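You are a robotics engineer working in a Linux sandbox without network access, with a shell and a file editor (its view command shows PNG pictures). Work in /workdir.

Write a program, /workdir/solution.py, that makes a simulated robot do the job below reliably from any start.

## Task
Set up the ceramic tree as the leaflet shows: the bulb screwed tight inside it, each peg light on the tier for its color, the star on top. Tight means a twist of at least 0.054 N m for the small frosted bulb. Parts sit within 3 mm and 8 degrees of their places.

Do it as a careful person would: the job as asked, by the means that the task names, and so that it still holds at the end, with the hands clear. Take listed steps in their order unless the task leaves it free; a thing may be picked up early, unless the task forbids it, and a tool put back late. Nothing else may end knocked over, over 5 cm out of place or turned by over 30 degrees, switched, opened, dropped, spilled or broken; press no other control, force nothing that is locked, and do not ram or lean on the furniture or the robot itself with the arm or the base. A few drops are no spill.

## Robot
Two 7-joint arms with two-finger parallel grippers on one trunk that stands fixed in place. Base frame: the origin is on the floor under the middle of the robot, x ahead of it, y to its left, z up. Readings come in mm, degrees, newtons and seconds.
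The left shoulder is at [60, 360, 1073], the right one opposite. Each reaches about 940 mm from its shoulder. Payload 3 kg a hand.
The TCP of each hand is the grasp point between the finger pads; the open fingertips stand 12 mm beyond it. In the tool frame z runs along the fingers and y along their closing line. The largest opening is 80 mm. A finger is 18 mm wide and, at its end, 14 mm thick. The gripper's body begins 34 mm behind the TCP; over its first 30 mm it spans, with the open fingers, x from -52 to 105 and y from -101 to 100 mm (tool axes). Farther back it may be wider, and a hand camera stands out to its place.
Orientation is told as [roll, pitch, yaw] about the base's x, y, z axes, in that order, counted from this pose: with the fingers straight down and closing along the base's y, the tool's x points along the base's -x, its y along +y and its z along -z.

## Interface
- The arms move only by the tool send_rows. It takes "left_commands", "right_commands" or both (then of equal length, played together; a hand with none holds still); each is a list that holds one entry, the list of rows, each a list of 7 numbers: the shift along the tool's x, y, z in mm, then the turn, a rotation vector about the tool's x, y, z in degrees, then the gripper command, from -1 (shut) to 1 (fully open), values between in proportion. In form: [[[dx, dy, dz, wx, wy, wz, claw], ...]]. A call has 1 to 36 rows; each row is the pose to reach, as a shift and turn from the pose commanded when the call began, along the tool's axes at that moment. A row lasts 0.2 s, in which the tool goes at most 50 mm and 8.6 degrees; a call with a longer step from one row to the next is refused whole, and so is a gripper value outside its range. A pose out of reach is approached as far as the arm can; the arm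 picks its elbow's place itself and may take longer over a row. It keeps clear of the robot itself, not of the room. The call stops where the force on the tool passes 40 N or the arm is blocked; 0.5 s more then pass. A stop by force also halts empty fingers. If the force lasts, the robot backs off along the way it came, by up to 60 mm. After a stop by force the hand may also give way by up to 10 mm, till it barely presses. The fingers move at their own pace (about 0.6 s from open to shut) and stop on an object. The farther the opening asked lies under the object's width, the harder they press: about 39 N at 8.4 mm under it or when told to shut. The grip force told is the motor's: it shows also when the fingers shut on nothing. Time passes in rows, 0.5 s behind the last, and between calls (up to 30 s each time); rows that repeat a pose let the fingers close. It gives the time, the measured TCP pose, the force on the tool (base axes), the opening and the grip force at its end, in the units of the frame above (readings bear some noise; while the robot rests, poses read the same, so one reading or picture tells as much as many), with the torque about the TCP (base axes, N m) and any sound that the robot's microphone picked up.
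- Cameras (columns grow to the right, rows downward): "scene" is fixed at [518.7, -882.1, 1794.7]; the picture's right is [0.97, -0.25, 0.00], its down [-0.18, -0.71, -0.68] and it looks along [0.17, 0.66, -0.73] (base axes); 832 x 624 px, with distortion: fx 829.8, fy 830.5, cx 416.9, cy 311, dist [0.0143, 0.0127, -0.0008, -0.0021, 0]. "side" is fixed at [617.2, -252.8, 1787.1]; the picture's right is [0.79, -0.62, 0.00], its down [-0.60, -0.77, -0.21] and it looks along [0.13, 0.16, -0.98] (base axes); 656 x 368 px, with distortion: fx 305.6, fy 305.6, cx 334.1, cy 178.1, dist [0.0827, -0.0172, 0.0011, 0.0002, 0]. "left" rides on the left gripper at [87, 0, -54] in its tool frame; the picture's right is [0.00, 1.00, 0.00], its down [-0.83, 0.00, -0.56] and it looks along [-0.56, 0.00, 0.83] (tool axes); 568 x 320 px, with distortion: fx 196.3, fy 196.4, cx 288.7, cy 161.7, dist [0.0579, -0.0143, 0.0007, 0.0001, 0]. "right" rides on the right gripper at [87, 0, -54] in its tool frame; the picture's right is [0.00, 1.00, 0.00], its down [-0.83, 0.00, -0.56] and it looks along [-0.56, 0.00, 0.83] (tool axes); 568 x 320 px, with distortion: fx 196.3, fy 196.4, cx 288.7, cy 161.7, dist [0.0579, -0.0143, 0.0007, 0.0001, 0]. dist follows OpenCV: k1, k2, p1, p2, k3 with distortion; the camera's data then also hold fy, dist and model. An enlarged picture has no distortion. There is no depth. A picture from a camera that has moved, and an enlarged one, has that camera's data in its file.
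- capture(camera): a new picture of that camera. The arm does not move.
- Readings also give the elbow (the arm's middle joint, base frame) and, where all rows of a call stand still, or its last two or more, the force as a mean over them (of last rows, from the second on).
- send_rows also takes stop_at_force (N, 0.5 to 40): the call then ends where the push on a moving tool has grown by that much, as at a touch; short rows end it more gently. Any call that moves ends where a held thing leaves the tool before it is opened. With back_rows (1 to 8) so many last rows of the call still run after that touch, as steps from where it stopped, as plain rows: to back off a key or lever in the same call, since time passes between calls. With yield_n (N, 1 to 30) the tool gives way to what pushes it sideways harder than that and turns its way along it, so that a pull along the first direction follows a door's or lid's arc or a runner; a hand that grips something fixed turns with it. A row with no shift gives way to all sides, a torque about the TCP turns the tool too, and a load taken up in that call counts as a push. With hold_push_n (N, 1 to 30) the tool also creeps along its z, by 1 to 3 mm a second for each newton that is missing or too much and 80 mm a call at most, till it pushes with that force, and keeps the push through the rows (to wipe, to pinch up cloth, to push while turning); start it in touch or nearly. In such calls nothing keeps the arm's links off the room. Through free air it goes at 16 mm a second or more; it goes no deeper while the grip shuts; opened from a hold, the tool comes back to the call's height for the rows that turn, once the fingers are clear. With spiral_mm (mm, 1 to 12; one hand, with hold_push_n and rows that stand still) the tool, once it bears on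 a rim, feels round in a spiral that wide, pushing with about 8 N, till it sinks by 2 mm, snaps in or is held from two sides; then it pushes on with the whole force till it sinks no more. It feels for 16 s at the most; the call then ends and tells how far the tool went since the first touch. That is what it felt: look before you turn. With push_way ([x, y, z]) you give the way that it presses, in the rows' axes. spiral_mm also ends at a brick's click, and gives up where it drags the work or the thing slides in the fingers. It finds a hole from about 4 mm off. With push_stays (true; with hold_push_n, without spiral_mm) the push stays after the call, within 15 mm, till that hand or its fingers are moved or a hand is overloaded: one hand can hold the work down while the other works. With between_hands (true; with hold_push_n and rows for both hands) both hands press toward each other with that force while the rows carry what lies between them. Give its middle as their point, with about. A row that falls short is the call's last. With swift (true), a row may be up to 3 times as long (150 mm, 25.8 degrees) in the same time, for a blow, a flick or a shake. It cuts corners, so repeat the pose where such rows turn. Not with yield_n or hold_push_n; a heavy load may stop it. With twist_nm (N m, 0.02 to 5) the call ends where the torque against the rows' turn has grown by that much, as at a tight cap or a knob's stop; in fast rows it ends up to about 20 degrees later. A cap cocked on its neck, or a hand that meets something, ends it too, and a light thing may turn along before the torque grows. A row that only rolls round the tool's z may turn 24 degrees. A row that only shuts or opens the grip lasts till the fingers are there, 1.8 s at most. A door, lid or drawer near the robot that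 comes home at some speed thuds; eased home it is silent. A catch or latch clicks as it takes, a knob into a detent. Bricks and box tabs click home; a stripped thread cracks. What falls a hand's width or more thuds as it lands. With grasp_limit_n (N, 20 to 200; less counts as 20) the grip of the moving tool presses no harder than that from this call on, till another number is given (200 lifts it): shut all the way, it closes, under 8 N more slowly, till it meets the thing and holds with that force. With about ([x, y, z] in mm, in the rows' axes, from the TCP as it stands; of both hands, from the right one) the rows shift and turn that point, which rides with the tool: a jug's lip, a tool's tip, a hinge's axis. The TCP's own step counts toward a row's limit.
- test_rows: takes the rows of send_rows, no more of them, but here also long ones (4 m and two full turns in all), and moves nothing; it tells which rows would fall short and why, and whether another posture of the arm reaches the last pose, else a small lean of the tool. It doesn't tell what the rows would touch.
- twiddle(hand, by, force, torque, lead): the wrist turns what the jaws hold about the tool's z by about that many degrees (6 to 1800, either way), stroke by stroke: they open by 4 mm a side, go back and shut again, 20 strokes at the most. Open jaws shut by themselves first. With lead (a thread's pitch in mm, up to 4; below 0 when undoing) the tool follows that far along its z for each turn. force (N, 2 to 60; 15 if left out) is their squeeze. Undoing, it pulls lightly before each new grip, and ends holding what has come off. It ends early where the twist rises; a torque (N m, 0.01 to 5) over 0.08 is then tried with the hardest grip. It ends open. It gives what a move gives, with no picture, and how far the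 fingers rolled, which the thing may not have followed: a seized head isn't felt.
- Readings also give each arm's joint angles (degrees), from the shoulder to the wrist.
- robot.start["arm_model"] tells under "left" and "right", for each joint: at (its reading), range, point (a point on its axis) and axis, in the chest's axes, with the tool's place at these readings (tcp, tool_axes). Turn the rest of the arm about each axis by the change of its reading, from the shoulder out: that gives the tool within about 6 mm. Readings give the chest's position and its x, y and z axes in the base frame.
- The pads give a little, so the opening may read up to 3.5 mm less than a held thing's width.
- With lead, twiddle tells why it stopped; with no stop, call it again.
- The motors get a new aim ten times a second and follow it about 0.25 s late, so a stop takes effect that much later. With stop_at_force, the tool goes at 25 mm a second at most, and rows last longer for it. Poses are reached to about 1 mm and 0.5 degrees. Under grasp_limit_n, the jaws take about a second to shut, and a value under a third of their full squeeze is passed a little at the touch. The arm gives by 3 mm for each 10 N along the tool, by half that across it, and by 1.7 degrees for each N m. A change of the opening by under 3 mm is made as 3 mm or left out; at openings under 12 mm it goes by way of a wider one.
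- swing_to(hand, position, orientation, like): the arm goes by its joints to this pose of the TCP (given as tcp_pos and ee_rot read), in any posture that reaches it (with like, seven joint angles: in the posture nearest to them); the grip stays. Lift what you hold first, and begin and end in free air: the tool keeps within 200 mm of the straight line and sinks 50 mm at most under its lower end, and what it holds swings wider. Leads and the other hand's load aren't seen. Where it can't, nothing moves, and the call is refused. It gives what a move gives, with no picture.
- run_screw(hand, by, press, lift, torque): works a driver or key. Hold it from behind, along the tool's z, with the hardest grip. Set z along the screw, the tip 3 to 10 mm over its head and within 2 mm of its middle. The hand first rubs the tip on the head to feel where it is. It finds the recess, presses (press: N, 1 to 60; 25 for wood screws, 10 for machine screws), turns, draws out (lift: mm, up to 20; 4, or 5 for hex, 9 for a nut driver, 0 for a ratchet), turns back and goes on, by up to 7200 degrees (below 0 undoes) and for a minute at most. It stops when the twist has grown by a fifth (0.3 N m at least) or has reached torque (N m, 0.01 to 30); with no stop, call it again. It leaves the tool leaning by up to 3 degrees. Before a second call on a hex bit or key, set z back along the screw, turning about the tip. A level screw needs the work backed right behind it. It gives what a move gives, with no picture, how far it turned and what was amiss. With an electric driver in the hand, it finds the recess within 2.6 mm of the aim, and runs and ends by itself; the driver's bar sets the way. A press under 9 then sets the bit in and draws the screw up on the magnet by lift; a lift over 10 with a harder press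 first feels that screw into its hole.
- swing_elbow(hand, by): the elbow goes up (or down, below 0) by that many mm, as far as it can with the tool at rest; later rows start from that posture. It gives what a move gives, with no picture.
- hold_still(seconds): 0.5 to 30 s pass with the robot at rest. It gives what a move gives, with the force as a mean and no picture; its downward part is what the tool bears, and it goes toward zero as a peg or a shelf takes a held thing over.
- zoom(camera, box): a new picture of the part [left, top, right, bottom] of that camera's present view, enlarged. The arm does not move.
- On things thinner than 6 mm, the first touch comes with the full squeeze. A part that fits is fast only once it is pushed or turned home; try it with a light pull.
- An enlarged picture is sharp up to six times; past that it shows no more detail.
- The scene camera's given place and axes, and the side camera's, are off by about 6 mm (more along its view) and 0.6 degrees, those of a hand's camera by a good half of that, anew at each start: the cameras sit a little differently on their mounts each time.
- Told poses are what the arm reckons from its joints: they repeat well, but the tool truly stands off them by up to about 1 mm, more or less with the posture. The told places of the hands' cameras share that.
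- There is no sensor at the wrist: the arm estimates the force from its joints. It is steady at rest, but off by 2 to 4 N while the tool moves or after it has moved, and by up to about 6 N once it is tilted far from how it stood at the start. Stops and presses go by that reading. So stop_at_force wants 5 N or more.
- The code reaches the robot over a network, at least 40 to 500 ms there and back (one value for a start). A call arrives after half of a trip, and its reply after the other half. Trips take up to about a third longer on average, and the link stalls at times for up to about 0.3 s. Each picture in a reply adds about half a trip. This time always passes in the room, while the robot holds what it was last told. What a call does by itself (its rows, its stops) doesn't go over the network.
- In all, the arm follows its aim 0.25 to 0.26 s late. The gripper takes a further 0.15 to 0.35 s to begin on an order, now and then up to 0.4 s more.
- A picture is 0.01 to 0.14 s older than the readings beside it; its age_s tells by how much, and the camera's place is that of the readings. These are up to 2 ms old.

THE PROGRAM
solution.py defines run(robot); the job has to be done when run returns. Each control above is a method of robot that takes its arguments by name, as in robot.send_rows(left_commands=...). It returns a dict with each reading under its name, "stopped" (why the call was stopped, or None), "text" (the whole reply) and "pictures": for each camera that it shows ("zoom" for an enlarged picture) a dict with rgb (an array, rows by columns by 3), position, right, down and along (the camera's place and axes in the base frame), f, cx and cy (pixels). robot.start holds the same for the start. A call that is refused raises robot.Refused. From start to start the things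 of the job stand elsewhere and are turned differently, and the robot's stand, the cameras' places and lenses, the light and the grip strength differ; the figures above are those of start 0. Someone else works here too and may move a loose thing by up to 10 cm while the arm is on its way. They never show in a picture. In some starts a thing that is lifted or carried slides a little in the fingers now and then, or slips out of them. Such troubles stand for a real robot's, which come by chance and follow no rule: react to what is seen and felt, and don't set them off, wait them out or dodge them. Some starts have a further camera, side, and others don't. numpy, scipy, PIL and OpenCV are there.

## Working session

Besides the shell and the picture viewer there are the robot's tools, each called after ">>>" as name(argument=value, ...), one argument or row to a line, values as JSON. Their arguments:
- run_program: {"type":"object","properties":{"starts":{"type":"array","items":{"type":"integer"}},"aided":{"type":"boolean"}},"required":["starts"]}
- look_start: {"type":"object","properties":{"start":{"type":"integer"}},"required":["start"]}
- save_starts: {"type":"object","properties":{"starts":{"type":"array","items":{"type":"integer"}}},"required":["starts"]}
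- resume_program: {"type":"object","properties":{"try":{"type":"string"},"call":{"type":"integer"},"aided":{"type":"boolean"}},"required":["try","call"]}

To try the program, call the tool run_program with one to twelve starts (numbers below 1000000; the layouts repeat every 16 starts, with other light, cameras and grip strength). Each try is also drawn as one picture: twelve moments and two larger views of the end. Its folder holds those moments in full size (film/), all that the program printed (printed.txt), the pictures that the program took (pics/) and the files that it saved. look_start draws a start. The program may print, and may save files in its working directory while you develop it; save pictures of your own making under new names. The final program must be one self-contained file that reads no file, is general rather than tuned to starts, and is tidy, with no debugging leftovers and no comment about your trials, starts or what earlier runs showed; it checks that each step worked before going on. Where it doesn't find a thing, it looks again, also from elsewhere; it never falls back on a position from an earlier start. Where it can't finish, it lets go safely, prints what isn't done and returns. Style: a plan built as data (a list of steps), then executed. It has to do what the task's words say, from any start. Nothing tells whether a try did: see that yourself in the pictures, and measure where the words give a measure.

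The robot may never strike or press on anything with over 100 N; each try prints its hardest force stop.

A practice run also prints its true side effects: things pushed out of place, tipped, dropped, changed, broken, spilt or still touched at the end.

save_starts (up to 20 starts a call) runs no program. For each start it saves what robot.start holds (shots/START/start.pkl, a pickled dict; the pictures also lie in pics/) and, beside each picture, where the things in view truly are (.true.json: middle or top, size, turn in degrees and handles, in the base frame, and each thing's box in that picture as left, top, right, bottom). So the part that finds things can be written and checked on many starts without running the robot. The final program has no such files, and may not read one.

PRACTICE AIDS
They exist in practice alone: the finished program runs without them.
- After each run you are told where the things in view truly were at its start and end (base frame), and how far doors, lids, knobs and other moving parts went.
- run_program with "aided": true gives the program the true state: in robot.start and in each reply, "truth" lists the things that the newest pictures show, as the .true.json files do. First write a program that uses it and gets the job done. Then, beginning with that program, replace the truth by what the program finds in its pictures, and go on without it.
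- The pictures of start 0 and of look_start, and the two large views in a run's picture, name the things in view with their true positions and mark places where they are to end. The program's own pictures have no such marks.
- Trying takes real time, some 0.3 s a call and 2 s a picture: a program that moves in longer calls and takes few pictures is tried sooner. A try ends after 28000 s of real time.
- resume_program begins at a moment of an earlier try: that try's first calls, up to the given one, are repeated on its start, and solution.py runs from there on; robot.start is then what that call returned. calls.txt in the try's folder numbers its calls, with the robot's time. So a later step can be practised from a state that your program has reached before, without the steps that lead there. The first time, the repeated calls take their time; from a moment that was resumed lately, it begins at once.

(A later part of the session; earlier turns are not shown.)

>>> run_program(
  starts=[0,1,2,4,8,9,10,14,15,21,27,29],
  aided=true,
)

```text
start 0: the program ran to its end; ended at 22 s after 20 calls; force stops 0; side effects: none; picture: runs/013_start0/film.png
truly, at the start (base frame, mm): white tree stand middle [854.0, 13.0, 774.0], turned 37.0 degrees; green ceramic tree middle [774.0, 255.0, 857.0], turned -95.0 degrees; red peg light middle [592.0, -281.0, 769.0], turned 43.0 degrees; red peg light middle [748.0, -351.0, 769.0], turned -145.0 degrees; red peg light middle [851.0, -75.0, 756.0], turned -147.0 degrees; red peg light middle [719.0, -204.0, 780.0], turned 178.0 degrees; red peg light middle [840.0, -322.0, 769.0], turned 21.0 degrees; yellow peg light middle [587.0, -190.0, 769.0], turned 150.0 degrees; yellow peg light middle [769.0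, -206.0, 780.0], turned 178.0 degrees; yellow peg light middle [681.0, -65.0, 769.0], turned -172.0 degrees; yellow peg light middle [717.0, -254.0, 780.0], turned 178.0 degrees; blue peg light middle [661.0, -21.0, 769.0], turned 113.0 degrees; blue peg light middle [573.0, -105.0, 756.0], turned -122.0 degrees; blue peg light middle [767.0, -256.0, 780.0], turned 178.0 degrees; gold tree star middle [622.0, 222.0, 791.0], turned -95.0 degrees; small frosted bulb middle [637.0, 363.0, 770.0], turned 170.0 degrees
truly, at the end (base frame, mm): white tree stand middle [854.0, 13.0, 774.0], turned 37.0 degrees; green ceramic tree middle [774.0, 255.0, 857.0], turned -95.0 degrees; red peg light middle [592.0, -281.0, 769.0], turned 43.0 degrees; red peg light middle [748.0, -351.0, 769.0], turned -145.0 degrees; red peg light middle [851.0, -75.0, 756.0], turned -147.0 degrees; red peg light middle [719.0, -204.0, 780.0], turned 178.0 degrees; red peg light middle [840.0, -322.0, 769.0], turned 21.0 degrees; yellow peg light middle [587.0, -190.0, 769.0], turned 150.0 degrees; yellow peg light middle [769.0, -206.0, 780.0], turned 178.0 degrees; yellow peg light middle [681.0, -65.0, 769.0], turned -172.0 degrees; yellow peg light middle [717.0, -254.0, 780.0], turned 178.0 degrees; blue peg light middle [661.0, -21.0, 769.0], turned 113.0 degrees; blue peg light middle [573.0, -105.0, 756.0], turned -122.0 degrees; blue peg light middle [767.0, -256.0, 780.0], turned 178.0 degrees; gold tree star middle [622.0, 222.0, 791.0], turned -95.0 degrees; small frosted bulb middle [637.0, 363.0, 770.0], turned 170.0 degrees
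 right 11.6 [730.5, -200.0, 1080.0] [0.0, 11.9, 0.0] F [-1.1, 0.3, -0.3] T [-0.11, -0.07, -0.05] w 49.9 0.0 q [7.9, 36.2, 7.4, 63.2, -1.4, 92.4, 14.4]
 left 19.9 [731.1, 199.6, 1080.4] [0.0, 12.0, -0.2] F [1.0, 0.2, 0.7] T [-0.19, 0.01, -0.06] w 49.9 0.1 q [8.7, 36.4, 6.2, 62.7, -0.8, 92.7, 14.0]

start 1: the program ran to its end; ended at 29 s after 20 calls; force stops 0; side effects: none; picture: runs/013_start1/film.png
truly, at the start (base frame, mm): white tree stand middle [822.0, -43.0, 774.0], turned -84.0 degrees; green ceramic tree middle [735.0, 166.0, 857.0], turned 4.0 degrees; red peg light middle [617.0, -314.0, 769.0], turned -92.0 degrees; red peg light middle [649.0, -37.0, 769.0], turned -86.0 degrees; red peg light middle [571.0, -127.0, 769.0], turned 128.0 degrees; red peg light middle [725.0, -220.0, 780.0], turned 180.0 degrees; red peg light middle [741.0, -367.0, 769.0], turned -122.0 degrees; yellow peg light middle [617.0, -218.0, 769.0], turned -130.0 degrees; yellow peg light middle [775.0, -220.0, 780.0], turned 180.0 degrees; yellow peg light middle [836.0, -315.0, 769.0], turned 54.0 degrees; yellow peg light middle [725.0, -270.0, 780.0], turned 180.0 degrees; blue peg light middle [644.0, -8.0, 769.0], turned 164.0 degrees; blue peg light middle [658.0, -91.0, 769.0], turned 94.0 degrees; blue peg light middle [775.0, -270.0, 780.0], turned 180.0 degrees; gold tree star middle [601.0, 177.0, 791.0], turned -92.0 degrees; small frosted bulb middle [612.0, 344.0, 762.0], turned 52.0 degrees
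truly, at the end (base frame, mm): white tree stand middle [822.0, -43.0, 774.0], turned -84.0 degrees; green ceramic tree middle [735.0, 166.0, 857.0], turned 4.0 degrees; red peg light middle [617.0, -314.0, 769.0], turned -92.0 degrees; red peg light middle [649.0, -37.0, 769.0], turned -86.0 degrees; red peg light middle [571.0, -127.0, 769.0], turned 128.0 degrees; red peg light middle [725.0, -220.0, 780.0], turned 180.0 degrees; red peg light middle [741.0, -367.0, 769.0], turned -122.0 degrees; yellow peg light middle [617.0, -218.0, 769.0], turned -130.0 degrees; yellow peg light middle [775.0, -220.0, 780.0], turned 180.0 degrees; yellow peg light middle [836.0, -315.0, 769.0], turned 54.0 degrees; yellow peg light middle [725.0, -270.0, 780.0], turned 180.0 degrees; blue peg light middle [644.0, -8.0, 769.0], turned 164.0 degrees; blue peg light middle [658.0, -91.0, 769.0], turned 94.0 degrees; blue peg light middle [775.0, -270.0, 780.0], turned 180.0 degrees; gold tree star middle [601.0, 177.0, 791.0], turned -92.0 degrees; small frosted bulb middle [612.0, 344.0, 762.0], turned 52.0 degrees
 right 15.8 [730.0, -200.8, 1079.7] [0.1, 11.8, 0.0] F [-0.2, -0.3, -0.1] T [-0.03, -0.08, 0.26] w 50.2 0.0 q [8.6, 35.8, 6.1, 63.7, -0.6, 92.1, 14.0]
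 left 25.8 [729.4, 200.4, 1080.1] [-0.3, 12.0, 0.1] F [0.3, -0.6, 0.5] T [0.07, 0.1, -0.02] w 50.2 0.0 q [9.3, 35.8, 5.1, 63.6, 0.1, 92.3, 13.8]

start 2: the program ran to its end; ended at 25 s after 20 calls; force stops 0; side effects: none; picture: runs/013_start2/film.png
truly, at the start (base frame, mm): white tree stand middle [873.0, 47.0, 774.0], turned -17.0 degrees; green ceramic tree middle [745.0, 286.0, 857.0], turned -78.0 degrees; red peg light middle [836.0, -261.0, 769.0], turned 83.0 degrees; red peg light middle [764.0, -17.0, 769.0], turned -102.0 degrees; red peg light middle [577.0, -229.0, 769.0], turned 66.0 degrees; red peg light middle [746.0, -168.0, 780.0], turned -179.0 degrees; red peg light middle [616.0, 2.0, 769.0], turned -13.0 degrees; yellow peg light middle [616.0, -153.0, 769.0], turned 53.0 degrees; yellow peg light middle [796.0, -167.0, 780.0], turned -179.0 degrees; yellow peg light middle [663.0, -55.0, 756.0], turned 6.0 degrees; yellow peg light middle [747.0, -218.0, 780.0], turned -179.0 degrees; blue peg light middle [598.0, -82.0, 769.0], turned 178.0 degrees; blue peg light middle [600.0, 117.0, 769.0], turned -108.0 degrees; blue peg light middle [797.0, -217.0, 780.0], turned -179.0 degrees; gold tree star middle [627.0, 239.0, 791.0], turned -84.0 degrees; small frosted bulb middle [569.0, 188.0, 761.0], turned -118.0 degrees
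truly, at the end (base frame, mm): white tree stand middle [873.0, 47.0, 774.0], turned -17.0 degrees; green ceramic tree middle [745.0, 286.0, 857.0], turned -78.0 degrees; red peg light middle [836.0, -261.0, 769.0], turned 83.0 degrees; red peg light middle [764.0, -17.0, 769.0], turned -102.0 degrees; red peg light middle [577.0, -229.0, 769.0], turned 66.0 degrees; red peg light middle [746.0, -168.0, 780.0], turned -179.0 degrees; red peg light middle [616.0, 2.0, 769.0], turned -13.0 degrees; yellow peg light middle [616.0, -153.0, 769.0], turned 53.0 degrees; yellow peg light middle [796.0, -167.0, 780.0], turned -179.0 degrees; yellow peg light middle [663.0, -55.0, 756.0], turned 6.0 degrees; yellow peg light middle [747.0, -218.0, 780.0], turned -179.0 degrees; blue peg light middle [598.0, -82.0, 769.0], turned 178.0 degrees; blue peg light middle [600.0, 117.0, 769.0], turned -108.0 degrees; blue peg light middle [797.0, -217.0, 780.0], turned -179.0 degrees; gold tree star middle [627.0, 239.0, 791.0], turned -84.0 degrees; small frosted bulb middle [569.0, 188.0, 761.0], turned -118.0 degrees
 right 13.3 [730.9, -200.4, 1079.8] [-0.2, 12.1, 0.0] F [-0.7, -1.1, 0.7] T [0.11, -0.19, -0.01] w 50.0 0.0 q [11.7, 36.4, 1.5, 62.6, 1.7, 92.9, 12.9]
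 left 22.5 [730.6, 199.6, 1079.7] [0.0, 12.2, -0.1] F [-0.6, 0.5, -0.1] T [0.0, -0.24, 0.07] w 50.0 0.1 q [8.8, 36.4, 6.0, 62.7, -0.7, 92.8, 14.0]

start 4: the program ran to its end; ended at 24 s after 20 calls; force stops 0; side effects: none; picture: runs/013_start4/film.png
truly, at the start (base frame, mm): white tree stand middle [859.0, -18.0, 774.0], turned 38.0 degrees; green ceramic tree middle [750.0, 213.0, 857.0], turned -96.0 degrees; red peg light middle [559.0, 12.0, 769.0], turned -152.0 degrees; red peg light middle [809.0, -326.0, 769.0], turned -18.0 degrees; red peg light middle [927.0, -136.0, 769.0], turned -62.0 degrees; red peg light middle [725.0, -220.0, 780.0], turned 180.0 degrees; red peg light middle [754.0, -368.0, 769.0], turned 53.0 degrees; yellow peg light middle [740.0, -64.0, 769.0], turned -132.0 degrees; yellow peg light middle [775.0, -220.0, 780.0], turned 180.0 degrees; yellow peg light middle [783.0, -365.0, 769.0], turned 122.0 degrees; yellow peg light middle [725.0, -270.0, 780.0], turned 180.0 degrees; blue peg light middle [621.0, -225.0, 769.0], turned -63.0 degrees; blue peg light middle [599.0, -266.0, 769.0], turned 178.0 degrees; blue peg light middle [775.0, -270.0, 780.0], turned 180.0 degrees; gold tree star middle [597.0, 183.0, 791.0], turned -96.0 degrees; small frosted bulb middle [559.0, 317.0, 761.0], turned -135.0 degrees
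truly, at the end (base frame, mm): white tree stand middle [859.0, -18.0, 774.0], turned 38.0 degrees; green ceramic tree middle [750.0, 213.0, 857.0], turned -96.0 degrees; red peg light middle [559.0, 12.0, 769.0], turned -152.0 degrees; red peg light middle [809.0, -326.0, 769.0], turned -18.0 degrees; red peg light middle [927.0, -136.0, 769.0], turned -62.0 degrees; red peg light middle [725.0, -220.0, 780.0], turned 180.0 degrees; red peg light middle [754.0, -368.0, 769.0], turned 53.0 degrees; yellow peg light middle [740.0, -64.0, 769.0], turned -132.0 degrees; yellow peg light middle [775.0, -220.0, 780.0], turned 180.0 degrees; yellow peg light middle [783.0, -365.0, 769.0], turned 122.0 degrees; yellow peg light middle [725.0, -270.0, 780.0], turned 180.0 degrees; blue peg light middle [621.0, -225.0, 769.0], turned -63.0 degrees; blue peg light middle [599.0, -266.0, 769.0], turned 178.0 degrees; blue peg light middle [775.0, -270.0, 780.0], turned 180.0 degrees; gold tree star middle [597.0, 183.0, 791.0], turned -96.0 degrees; small frosted bulb middle [559.0, 317.0, 761.0], turned -135.0 degrees
 right 12.2 [730.4, -199.8, 1080.0] [0.3, 11.6, 0.3] F [2.0, 1.2, 0.1] T [-0.13, 0.06, -0.05] w 50.0 0.1 q [7.7, 35.7, 7.6, 64.0, -1.3, 91.7, 14.2]
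 left 21.3 [730.0, 200.5, 1079.9] [0.0, 12.1, -0.2] F [0.7, -1.7, -1.1] T [0.05, -0.32, -0.2] w 50.0 0.2 q [12.4, 36.1, 0.3, 63.1, 2.4, 92.7, 12.4]

start 8: the program ran to its end; ended at 33 s after 20 calls; force stops 0; side effects: none; picture: runs/013_start8/film.png
truly, at the start (base frame, mm): white tree stand middle [856.0, -1.0, 774.0], turned 4.0 degrees; green ceramic tree middle [775.0, 211.0, 857.0], turned -96.0 degrees; red peg light middle [614.0, -68.0, 769.0], turned 115.0 degrees; red peg light middle [768.0, -98.0, 769.0], turned 8.0 degrees; red peg light middle [640.0, -153.0, 769.0], turned -114.0 degrees; red peg light middle [730.0, -214.0, 780.0], turned -180.0 degrees; red peg light middle [726.0, -72.0, 769.0], turned 53.0 degrees; yellow peg light middle [580.0, -290.0, 769.0], turned -95.0 degrees; yellow peg light middle [780.0, -213.0, 780.0], turned -180.0 degrees; yellow peg light middle [647.0, -306.0, 769.0], turned -95.0 degrees; yellow peg light middle [730.0, -264.0, 780.0], turned -180.0 degrees; blue peg light middle [552.0, -117.0, 769.0], turned 53.0 degrees; blue peg light middle [651.0, 22.0, 769.0], turned -177.0 degrees; blue peg light middle [780.0, -263.0, 780.0], turned -180.0 degrees; gold tree star middle [622.0, 181.0, 791.0], turned -96.0 degrees; small frosted bulb middle [649.0, 127.0, 770.0], turned 15.0 degrees
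truly, at the end (base frame, mm): white tree stand middle [856.0, -1.0, 774.0], turned 4.0 degrees; green ceramic tree middle [775.0, 211.0, 857.0], turned -96.0 degrees; red peg light middle [614.0, -68.0, 769.0], turned 115.0 degrees; red peg light middle [768.0, -98.0, 769.0], turned 8.0 degrees; red peg light middle [640.0, -153.0, 769.0], turned -114.0 degrees; red peg light middle [730.0, -214.0, 780.0], turned -180.0 degrees; red peg light middle [726.0, -72.0, 769.0], turned 53.0 degrees; yellow peg light middle [580.0, -290.0, 769.0], turned -95.0 degrees; yellow peg light middle [780.0, -213.0, 780.0], turned -180.0 degrees; yellow peg light middle [647.0, -306.0, 769.0], turned -95.0 degrees; yellow peg light middle [730.0, -264.0, 780.0], turned -180.0 degrees; blue peg light middle [552.0, -117.0, 769.0], turned 53.0 degrees; blue peg light middle [651.0, 22.0, 769.0], turned -177.0 degrees; blue peg light middle [780.0, -263.0, 780.0], turned -180.0 degrees; gold tree star middle [622.0, 181.0, 791.0], turned -96.0 degrees; small frosted bulb middle [649.0, 127.0, 770.0], turned 15.0 degrees
 right 16.6 [730.4, -199.1, 1079.9] [0.1, 12.3, 0.3] F [0.2, -0.9, -0.6] T [0.3, -0.12, 0.05] w 49.9 0.0 q [8.4, 36.6, 6.8, 62.5, -1.0, 93.1, 14.0]
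 left 29.0 [729.9, 199.6, 1079.3] [-0.1, 12.2, -0.1] F [-1.1, 0.0, -0.4] T [0.07, -0.09, -0.06] w 49.9 0.0 q [11.6, 36.2, 1.7, 63.0, 1.8, 92.7, 12.8]

start 9: the program ran to its end; ended at 29 s after 20 calls; force stops 0; side effects: none; picture: runs/013_start9/film.png
truly, at the start (base frame, mm): white tree stand middle [865.0, -87.0, 774.0], turned -93.0 degrees; green ceramic tree middle [781.0, 161.0, 857.0], turned 84.0 degrees; red peg light middle [746.0, -202.0, 769.0], turned -140.0 degrees; red peg light middle [758.0, -204.0, 756.0], turned -13.0 degrees; red peg light middle [623.0, -375.0, 769.0], turned 60.0 degrees; red peg light middle [725.0, -320.0, 780.0], turned 180.0 degrees; red peg light middle [610.0, -201.0, 769.0], turned 60.0 degrees; yellow peg light middle [682.0, -54.0, 769.0], turned 110.0 degrees; yellow peg light middle [775.0, -320.0, 780.0], turned 180.0 degrees; yellow peg light middle [644.0, -118.0, 769.0], turned -42.0 degrees; yellow peg light middle [725.0, -370.0, 780.0], turned 180.0 degrees; blue peg light middle [760.0, -20.0, 769.0], turned 69.0 degrees; blue peg light middle [558.0, -156.0, 769.0], turned -35.0 degrees; blue peg light middle [775.0, -370.0, 780.0], turned 180.0 degrees; gold tree star middle [664.0, 131.0, 791.0], turned -97.0 degrees; small frosted bulb middle [685.0, 346.0, 761.0], turned -108.0 degrees
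truly, at the end (base frame, mm): white tree stand middle [865.0, -87.0, 774.0], turned -93.0 degrees; green ceramic tree middle [781.0, 161.0, 857.0], turned 84.0 degrees; red peg light middle [746.0, -202.0, 769.0], turned -140.0 degrees; red peg light middle [758.0, -204.0, 756.0], turned -13.0 degrees; red peg light middle [623.0, -375.0, 769.0], turned 60.0 degrees; red peg light middle [725.0, -320.0, 780.0], turned 180.0 degrees; red peg light middle [610.0, -201.0, 769.0], turned 60.0 degrees; yellow peg light middle [682.0, -54.0, 769.0], turned 110.0 degrees; yellow peg light middle [775.0, -320.0, 780.0], turned 180.0 degrees; yellow peg light middle [644.0, -118.0, 769.0], turned -42.0 degrees; yellow peg light middle [725.0, -370.0, 780.0], turned 180.0 degrees; blue peg light middle [760.0, -20.0, 769.0], turned 69.0 degrees; blue peg light middle [558.0, -156.0, 769.0], turned -35.0 degrees; blue peg light middle [775.0, -370.0, 780.0], turned 180.0 degrees; gold tree star middle [664.0, 131.0, 791.0], turned -97.0 degrees; small frosted bulb middle [685.0, 346.0, 761.0], turned -108.0 degrees
 right 14.8 [731.0, -199.7, 1080.1] [0.2, 11.8, 0.3] F [-1.0, 0.2, 1.1] T [0.03, -0.27, 0.1] w 50.0 0.1 q [8.3, 36.2, 6.7, 63.2, -0.9, 92.3, 13.9]
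 left 25.4 [729.4, 200.0, 1080.1] [-0.1, 12.2, -0.1] F [2.2, -1.4, 0.5] T [0.11, 0.17, -0.06] w 50.0 0.1 q [11.9, 36.0, 1.1, 63.1, 2.1, 92.8, 12.7]

start 10: the program ran to its end; ended at 25 s after 20 calls; force stops 0; side effects: none; picture: runs/013_start10/film.png
truly, at the start (base frame, mm): white tree stand middle [842.0, 88.0, 774.0], turned -177.0 degrees; green ceramic tree middle [758.0, 373.0, 857.0], turned -69.0 degrees; red peg light middle [619.0, 33.0, 769.0], turned 11.0 degrees; red peg light middle [584.0, -206.0, 769.0], turned -72.0 degrees; red peg light middle [607.0, -1.0, 769.0], turned 115.0 degrees; red peg light middle [715.0, -113.0, 780.0], turned 178.0 degrees; red peg light middle [565.0, 141.0, 769.0], turned 4.0 degrees; yellow peg light middle [622.0, -243.0, 769.0], turned 26.0 degrees; yellow peg light middle [765.0, -115.0, 780.0], turned 178.0 degrees; yellow peg light middle [679.0, 93.0, 769.0], turned -157.0 degrees; yellow peg light middle [713.0, -163.0, 780.0], turned 178.0 degrees; blue peg light middle [713.0, 35.0, 769.0], turned -58.0 degrees; blue peg light middle [565.0, 27.0, 769.0], turned 67.0 degrees; blue peg light middle [763.0, -165.0, 780.0], turned 178.0 degrees; gold tree star middle [680.0, 259.0, 791.0], turned -68.0 degrees; small frosted bulb middle [590.0, 360.0, 762.0], turned -164.0 degrees
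truly, at the end (base frame, mm): white tree stand middle [842.0, 88.0, 774.0], turned -177.0 degrees; green ceramic tree middle [758.0, 373.0, 857.0], turned -69.0 degrees; red peg light middle [619.0, 33.0, 769.0], turned 11.0 degrees; red peg light middle [584.0, -206.0, 769.0], turned -72.0 degrees; red peg light middle [607.0, -1.0, 769.0], turned 115.0 degrees; red peg light middle [715.0, -113.0, 780.0], turned 178.0 degrees; red peg light middle [565.0, 141.0, 769.0], turned 4.0 degrees; yellow peg light middle [622.0, -243.0, 769.0], turned 26.0 degrees; yellow peg light middle [765.0, -115.0, 780.0], turned 178.0 degrees; yellow peg light middle [679.0, 93.0, 769.0], turned -157.0 degrees; yellow peg light middle [713.0, -163.0, 780.0], turned 178.0 degrees; blue peg light middle [713.0, 35.0, 769.0], turned -58.0 degrees; blue peg light middle [565.0, 27.0, 769.0], turned 67.0 degrees; blue peg light middle [763.0, -165.0, 780.0], turned 178.0 degrees; gold tree star middle [680.0, 259.0, 791.0], turned -68.0 degrees; small frosted bulb middle [590.0, 360.0, 762.0], turned -164.0 degrees
 right 13.0 [730.5, -199.5, 1079.9] [0.0, 11.9, 0.3] F [-1.7, 0.7, 0.4] T [0.0, -0.13, 0.01] w 50.0 0.0 q [11.1, 36.1, 2.5, 63.1, 1.2, 92.4, 12.8]
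 left 21.6 [730.0, 200.4, 1079.1] [-0.1, 12.4, 0.1] F [0.1, 0.2, 0.0] T [-0.2, 0.05, -0.15] w 50.0 0.0 q [6.6, 36.6, 9.5, 62.8, -2.4, 93.0, 15.1]

start 14: the program ran to its end; ended at 25 s after 20 calls; force stops 0; side effects: none; picture: runs/013_start14/film.png
truly, at the start (base frame, mm): white tree stand middle [854.0, 28.0, 774.0], turned 90.0 degrees; green ceramic tree middle [738.0, 301.0, 857.0], turned 11.0 degrees; red peg light middle [898.0, -121.0, 769.0], turned -150.0 degrees; red peg light middle [708.0, 17.0, 769.0], turned -13.0 degrees; red peg light middle [716.0, -53.0, 769.0], turned -14.0 degrees; red peg light middle [725.0, -170.0, 780.0], turned 180.0 degrees; red peg light middle [758.0, 115.0, 769.0], turned -179.0 degrees; yellow peg light middle [701.0, 85.0, 769.0], turned 36.0 degrees; yellow peg light middle [775.0, -170.0, 780.0], turned 180.0 degrees; yellow peg light middle [826.0, 128.0, 769.0], turned 84.0 degrees; yellow peg light middle [725.0, -220.0, 780.0], turned -180.0 degrees; blue peg light middle [568.0, 55.0, 769.0], turned 44.0 degrees; blue peg light middle [674.0, -48.0, 769.0], turned 168.0 degrees; blue peg light middle [775.0, -220.0, 780.0], turned -180.0 degrees; gold tree star middle [600.0, 223.0, 791.0], turned -91.0 degrees; small frosted bulb middle [592.0, 97.0, 761.0], turned -114.0 degrees
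truly, at the end (base frame, mm): white tree stand middle [854.0, 28.0, 774.0], turned 90.0 degrees; green ceramic tree middle [738.0, 301.0, 857.0], turned 11.0 degrees; red peg light middle [898.0, -121.0, 769.0], turned -150.0 degrees; red peg light middle [708.0, 17.0, 769.0], turned -13.0 degrees; red peg light middle [716.0, -53.0, 769.0], turned -14.0 degrees; red peg light middle [725.0, -170.0, 780.0], turned 180.0 degrees; red peg light middle [758.0, 115.0, 769.0], turned -179.0 degrees; yellow peg light middle [701.0, 85.0, 769.0], turned 36.0 degrees; yellow peg light middle [775.0, -170.0, 780.0], turned 180.0 degrees; yellow peg light middle [826.0, 128.0, 769.0], turned 84.0 degrees; yellow peg light middle [725.0, -220.0, 780.0], turned -180.0 degrees; blue peg light middle [568.0, 55.0, 769.0], turned 44.0 degrees; blue peg light middle [674.0, -48.0, 769.0], turned 168.0 degrees; blue peg light middle [775.0, -220.0, 780.0], turned -180.0 degrees; gold tree star middle [600.0, 223.0, 791.0], turned -91.0 degrees; small frosted bulb middle [592.0, 97.0, 761.0], turned -114.0 degrees
 right 12.7 [730.3, -201.0, 1079.4] [-0.1, 12.1, 0.1] F [0.7, -0.5, -1.0] T [0.02, -0.02, 0.11] w 50.0 0.1 q [8.7, 36.1, 6.1, 63.2, -0.8, 92.6, 14.0]
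 left 21.9 [731.3, 200.9, 1080.2] [-0.1, 12.0, 0.0] F [-0.1, -0.5, 0.9] T [0.05, 0.1, 0.19] w 50.0 0.2 q [8.9, 36.3, 5.6, 62.8, -0.4, 92.6, 13.8]

start 15: the program ran to its end; ended at 25 s after 20 calls; force stops 0; side effects: none; picture: runs/013_start15/film.png
truly, at the start (base frame, mm): white tree stand middle [863.0, 14.0, 774.0], turned 144.0 degrees; green ceramic tree middle [763.0, 254.0, 857.0], turned -83.0 degrees; red peg light middle [579.0, 75.0, 769.0], turned -168.0 degrees; red peg light middle [740.0, 49.0, 769.0], turned 25.0 degrees; red peg light middle [672.0, -93.0, 769.0], turned 73.0 degrees; red peg light middle [725.0, -220.0, 780.0], turned 180.0 degrees; red peg light middle [640.0, -78.0, 756.0], turned -152.0 degrees; yellow peg light middle [706.0, 40.0, 769.0], turned 6.0 degrees; yellow peg light middle [775.0, -220.0, 780.0], turned 180.0 degrees; yellow peg light middle [679.0, -57.0, 769.0], turned -83.0 degrees; yellow peg light middle [725.0, -270.0, 780.0], turned 180.0 degrees; blue peg light middle [651.0, -56.0, 769.0], turned -47.0 degrees; blue peg light middle [776.0, -118.0, 769.0], turned -57.0 degrees; blue peg light middle [775.0, -270.0, 780.0], turned 180.0 degrees; gold tree star middle [621.0, 193.0, 791.0], turned -83.0 degrees; small frosted bulb middle [567.0, 237.0, 761.0], turned 156.0 degrees
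truly, at the end (base frame, mm): white tree stand middle [863.0, 14.0, 774.0], turned 144.0 degrees; green ceramic tree middle [763.0, 254.0, 857.0], turned -83.0 degrees; red peg light middle [579.0, 75.0, 769.0], turned -168.0 degrees; red peg light middle [740.0, 49.0, 769.0], turned 25.0 degrees; red peg light middle [672.0, -93.0, 769.0], turned 73.0 degrees; red peg light middle [725.0, -220.0, 780.0], turned 180.0 degrees; red peg light middle [640.0, -78.0, 756.0], turned -152.0 degrees; yellow peg light middle [706.0, 40.0, 769.0], turned 6.0 degrees; yellow peg light middle [775.0, -220.0, 780.0], turned 180.0 degrees; yellow peg light middle [679.0, -57.0, 769.0], turned -83.0 degrees; yellow peg light middle [725.0, -270.0, 780.0], turned 180.0 degrees; blue peg light middle [651.0, -56.0, 769.0], turned -47.0 degrees; blue peg light middle [776.0, -118.0, 769.0], turned -57.0 degrees; blue peg light middle [775.0, -270.0, 780.0], turned 180.0 degrees; gold tree star middle [621.0, 193.0, 791.0], turned -83.0 degrees; small frosted bulb middle [567.0, 237.0, 761.0], turned 156.0 degrees
 right 12.8 [730.6, -200.4, 1079.7] [0.1, 12.0, -0.1] F [-0.5, 0.0, -0.2] T [0.02, -0.01, 0.01] w 50.0 0.0 q [8.3, 36.1, 6.6, 63.3, -0.9, 92.4, 14.3]
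 left 22.1 [730.0, 200.4, 1079.9] [-0.1, 11.8, 0.1] F [0.5, -0.6, 1.0] T [-0.01, 0.02, -0.05] w 50.0 0.1 q [8.1, 35.8, 6.9, 63.8, -1.1, 92.0, 14.3]

start 21: the program ran to its end; ended at 23 s after 20 calls; force stops 0; side effects: none; picture: runs/013_start21/film.png
truly, at the start (base frame, mm): white tree stand middle [820.0, 116.0, 774.0], turned 165.0 degrees; green ceramic tree middle [781.0, 360.0, 857.0], turned 3.0 degrees; red peg light middle [872.0, -47.0, 769.0], turned -28.0 degrees; red peg light middle [886.0, -77.0, 769.0], turned 19.0 degrees; red peg light middle [614.0, -217.0, 769.0], turned 109.0 degrees; red peg light middle [725.0, -120.0, 780.0], turned 180.0 degrees; red peg light middle [623.0, 143.0, 769.0], turned 80.0 degrees; yellow peg light middle [667.0, 69.0, 769.0], turned -135.0 degrees; yellow peg light middle [775.0, -120.0, 780.0], turned 180.0 degrees; yellow peg light middle [580.0, -113.0, 769.0], turned -132.0 degrees; yellow peg light middle [725.0, -170.0, 780.0], turned 180.0 degrees; blue peg light middle [692.0, -223.0, 769.0], turned -127.0 degrees; blue peg light middle [620.0, 76.0, 769.0], turned 33.0 degrees; blue peg light middle [775.0, -170.0, 780.0], turned 180.0 degrees; gold tree star middle [668.0, 319.0, 791.0], turned -86.0 degrees; small frosted bulb middle [769.0, 240.0, 761.0], turned 45.0 degrees
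truly, at the end (base frame, mm): white tree stand middle [820.0, 116.0, 774.0], turned 165.0 degrees; green ceramic tree middle [781.0, 360.0, 857.0], turned 3.0 degrees; red peg light middle [872.0, -47.0, 769.0], turned -28.0 degrees; red peg light middle [886.0, -77.0, 769.0], turned 19.0 degrees; red peg light middle [614.0, -217.0, 769.0], turned 109.0 degrees; red peg light middle [725.0, -120.0, 780.0], turned 180.0 degrees; red peg light middle [623.0, 143.0, 769.0], turned 80.0 degrees; yellow peg light middle [667.0, 69.0, 769.0], turned -135.0 degrees; yellow peg light middle [775.0, -120.0, 780.0], turned 180.0 degrees; yellow peg light middle [580.0, -113.0, 769.0], turned -132.0 degrees; yellow peg light middle [725.0, -170.0, 780.0], turned 180.0 degrees; blue peg light middle [692.0, -223.0, 769.0], turned -127.0 degrees; blue peg light middle [620.0, 76.0, 769.0], turned 33.0 degrees; blue peg light middle [775.0, -170.0, 780.0], turned 180.0 degrees; gold tree star middle [668.0, 319.0, 791.0], turned -86.0 degrees; small frosted bulb middle [769.0, 240.0, 761.0], turned 45.0 degrees
 right 12.1 [730.6, -200.8, 1080.0] [0.1, 11.9, 0.0] F [-0.4, 0.1, 0.6] T [0.18, -0.05, 0.02] w 50.0 0.1 q [11.8, 35.9, 1.2, 63.3, 2.0, 92.4, 12.7]
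 left 20.7 [730.7, 200.3, 1080.0] [-0.3, 12.0, -0.4] F [-0.5, 0.9, 0.2] T [-0.22, 0.1, 0.17] w 50.0 0.0 q [7.7, 36.2, 7.6, 63.2, -1.3, 92.5, 14.1]

start 27: the program ran to its end; ended at 25 s after 20 calls; force stops 0; side effects: none; picture: runs/013_start27/film.png
truly, at the start (base frame, mm): white tree stand middle [858.0, 59.0, 774.0], turned -91.0 degrees; green ceramic tree middle [772.0, 293.0, 857.0], turned -84.0 degrees; red peg light middle [734.0, -13.0, 769.0], turned 104.0 degrees; red peg light middle [627.0, -258.0, 769.0], turned -110.0 degrees; red peg light middle [679.0, -61.0, 769.0], turned 155.0 degrees; red peg light middle [725.0, -170.0, 780.0], turned 180.0 degrees; red peg light middle [570.0, 55.0, 769.0], turned -96.0 degrees; yellow peg light middle [822.0, -287.0, 769.0], turned -120.0 degrees; yellow peg light middle [775.0, -170.0, 780.0], turned 180.0 degrees; yellow peg light middle [718.0, -67.0, 769.0], turned -4.0 degrees; yellow peg light middle [725.0, -220.0, 780.0], turned -180.0 degrees; blue peg light middle [763.0, -37.0, 769.0], turned 38.0 degrees; blue peg light middle [804.0, -57.0, 769.0], turned 129.0 degrees; blue peg light middle [775.0, -220.0, 780.0], turned -180.0 degrees; gold tree star middle [628.0, 234.0, 791.0], turned -84.0 degrees; small frosted bulb middle [703.0, 97.0, 761.0], turned -50.0 degrees
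truly, at the end (base frame, mm): white tree stand middle [858.0, 59.0, 774.0], turned -91.0 degrees; green ceramic tree middle [772.0, 293.0, 857.0], turned -84.0 degrees; red peg light middle [734.0, -13.0, 769.0], turned 104.0 degrees; red peg light middle [627.0, -258.0, 769.0], turned -110.0 degrees; red peg light middle [679.0, -61.0, 769.0], turned 155.0 degrees; red peg light middle [725.0, -170.0, 780.0], turned 180.0 degrees; red peg light middle [570.0, 55.0, 769.0], turned -96.0 degrees; yellow peg light middle [822.0, -287.0, 769.0], turned -120.0 degrees; yellow peg light middle [775.0, -170.0, 780.0], turned 180.0 degrees; yellow peg light middle [718.0, -67.0, 769.0], turned -4.0 degrees; yellow peg light middle [725.0, -220.0, 780.0], turned -180.0 degrees; blue peg light middle [763.0, -37.0, 769.0], turned 38.0 degrees; blue peg light middle [804.0, -57.0, 769.0], turned 129.0 degrees; blue peg light middle [775.0, -220.0, 780.0], turned -180.0 degrees; gold tree star middle [628.0, 234.0, 791.0], turned -84.0 degrees; small frosted bulb middle [703.0, 97.0, 761.0], turned -50.0 degrees
 right 12.5 [730.5, -199.8, 1080.7] [0.2, 12.0, 0.1] F [-0.7, -0.6, -1.5] T [0.09, 0.14, 0.02] w 50.0 0.0 q [9.1, 36.2, 5.4, 63.0, -0.1, 92.6, 13.8]
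 left 21.6 [730.3, 200.3, 1080.1] [-0.2, 11.9, -0.1] F [-0.1, 0.0, -1.3] T [0.09, 0.21, 0.03] w 50.0 0.1 q [8.9, 36.0, 5.7, 63.4, -0.3, 92.3, 13.8]

start 29: the program ran to its end; ended at 24 s after 20 calls; force stops 0; side effects: none; picture: runs/013_start29/film.png
truly, at the start (base frame, mm): white tree stand middle [856.0, 62.0, 774.0], turned 0.0 degrees; green ceramic tree middle [748.0, 315.0, 857.0], turned -162.0 degrees; red peg light middle [650.0, 144.0, 769.0], turned 121.0 degrees; red peg light middle [710.0, -23.0, 769.0], turned 53.0 degrees; red peg light middle [676.0, -299.0, 769.0], turned 159.0 degrees; red peg light middle [733.0, -157.0, 780.0], turned -175.0 degrees; red peg light middle [608.0, -154.0, 769.0], turned -169.0 degrees; yellow peg light middle [660.0, 66.0, 769.0], turned -15.0 degrees; yellow peg light middle [783.0, -153.0, 780.0], turned -175.0 degrees; yellow peg light middle [717.0, 90.0, 769.0], turned -101.0 degrees; yellow peg light middle [737.0, -207.0, 780.0], turned -175.0 degrees; blue peg light middle [646.0, 22.0, 769.0], turned 150.0 degrees; blue peg light middle [669.0, -38.0, 769.0], turned -106.0 degrees; blue peg light middle [787.0, -203.0, 780.0], turned -175.0 degrees; gold tree star middle [608.0, 278.0, 791.0], turned -93.0 degrees; small frosted bulb middle [703.0, 171.0, 761.0], turned -174.0 degrees
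truly, at the end (base frame, mm): white tree stand middle [856.0, 62.0, 774.0], turned 0.0 degrees; green ceramic tree middle [748.0, 315.0, 857.0], turned -162.0 degrees; red peg light middle [650.0, 144.0, 769.0], turned 121.0 degrees; red peg light middle [710.0, -23.0, 769.0], turned 53.0 degrees; red peg light middle [676.0, -299.0, 769.0], turned 159.0 degrees; red peg light middle [733.0, -157.0, 780.0], turned -175.0 degrees; red peg light middle [608.0, -154.0, 769.0], turned -169.0 degrees; yellow peg light middle [660.0, 66.0, 769.0], turned -15.0 degrees; yellow peg light middle [783.0, -153.0, 780.0], turned -175.0 degrees; yellow peg light middle [717.0, 90.0, 769.0], turned -101.0 degrees; yellow peg light middle [737.0, -207.0, 780.0], turned -175.0 degrees; blue peg light middle [646.0, 22.0, 769.0], turned 150.0 degrees; blue peg light middle [669.0, -38.0, 769.0], turned -106.0 degrees; blue peg light middle [787.0, -203.0, 780.0], turned -175.0 degrees; gold tree star middle [608.0, 278.0, 791.0], turned -93.0 degrees; small frosted bulb middle [703.0, 171.0, 761.0], turned -174.0 degrees
 right 12.9 [730.3, -200.5, 1079.4] [0.2, 12.1, -0.1] F [-0.2, 0.8, 0.7] T [0.02, -0.04, 0.01] w 49.9 0.1 q [12.3, 36.0, 0.3, 63.2, 2.7, 92.5, 12.5]
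 left 21.7 [729.6, 201.0, 1079.3] [-0.4, 12.0, -0.3] F [0.3, 1.8, 0.1] T [-0.11, 0.1, 0.04] w 49.9 0.0 q [8.6, 35.7, 6.1, 63.9, -0.3, 92.1, 13.7]
```

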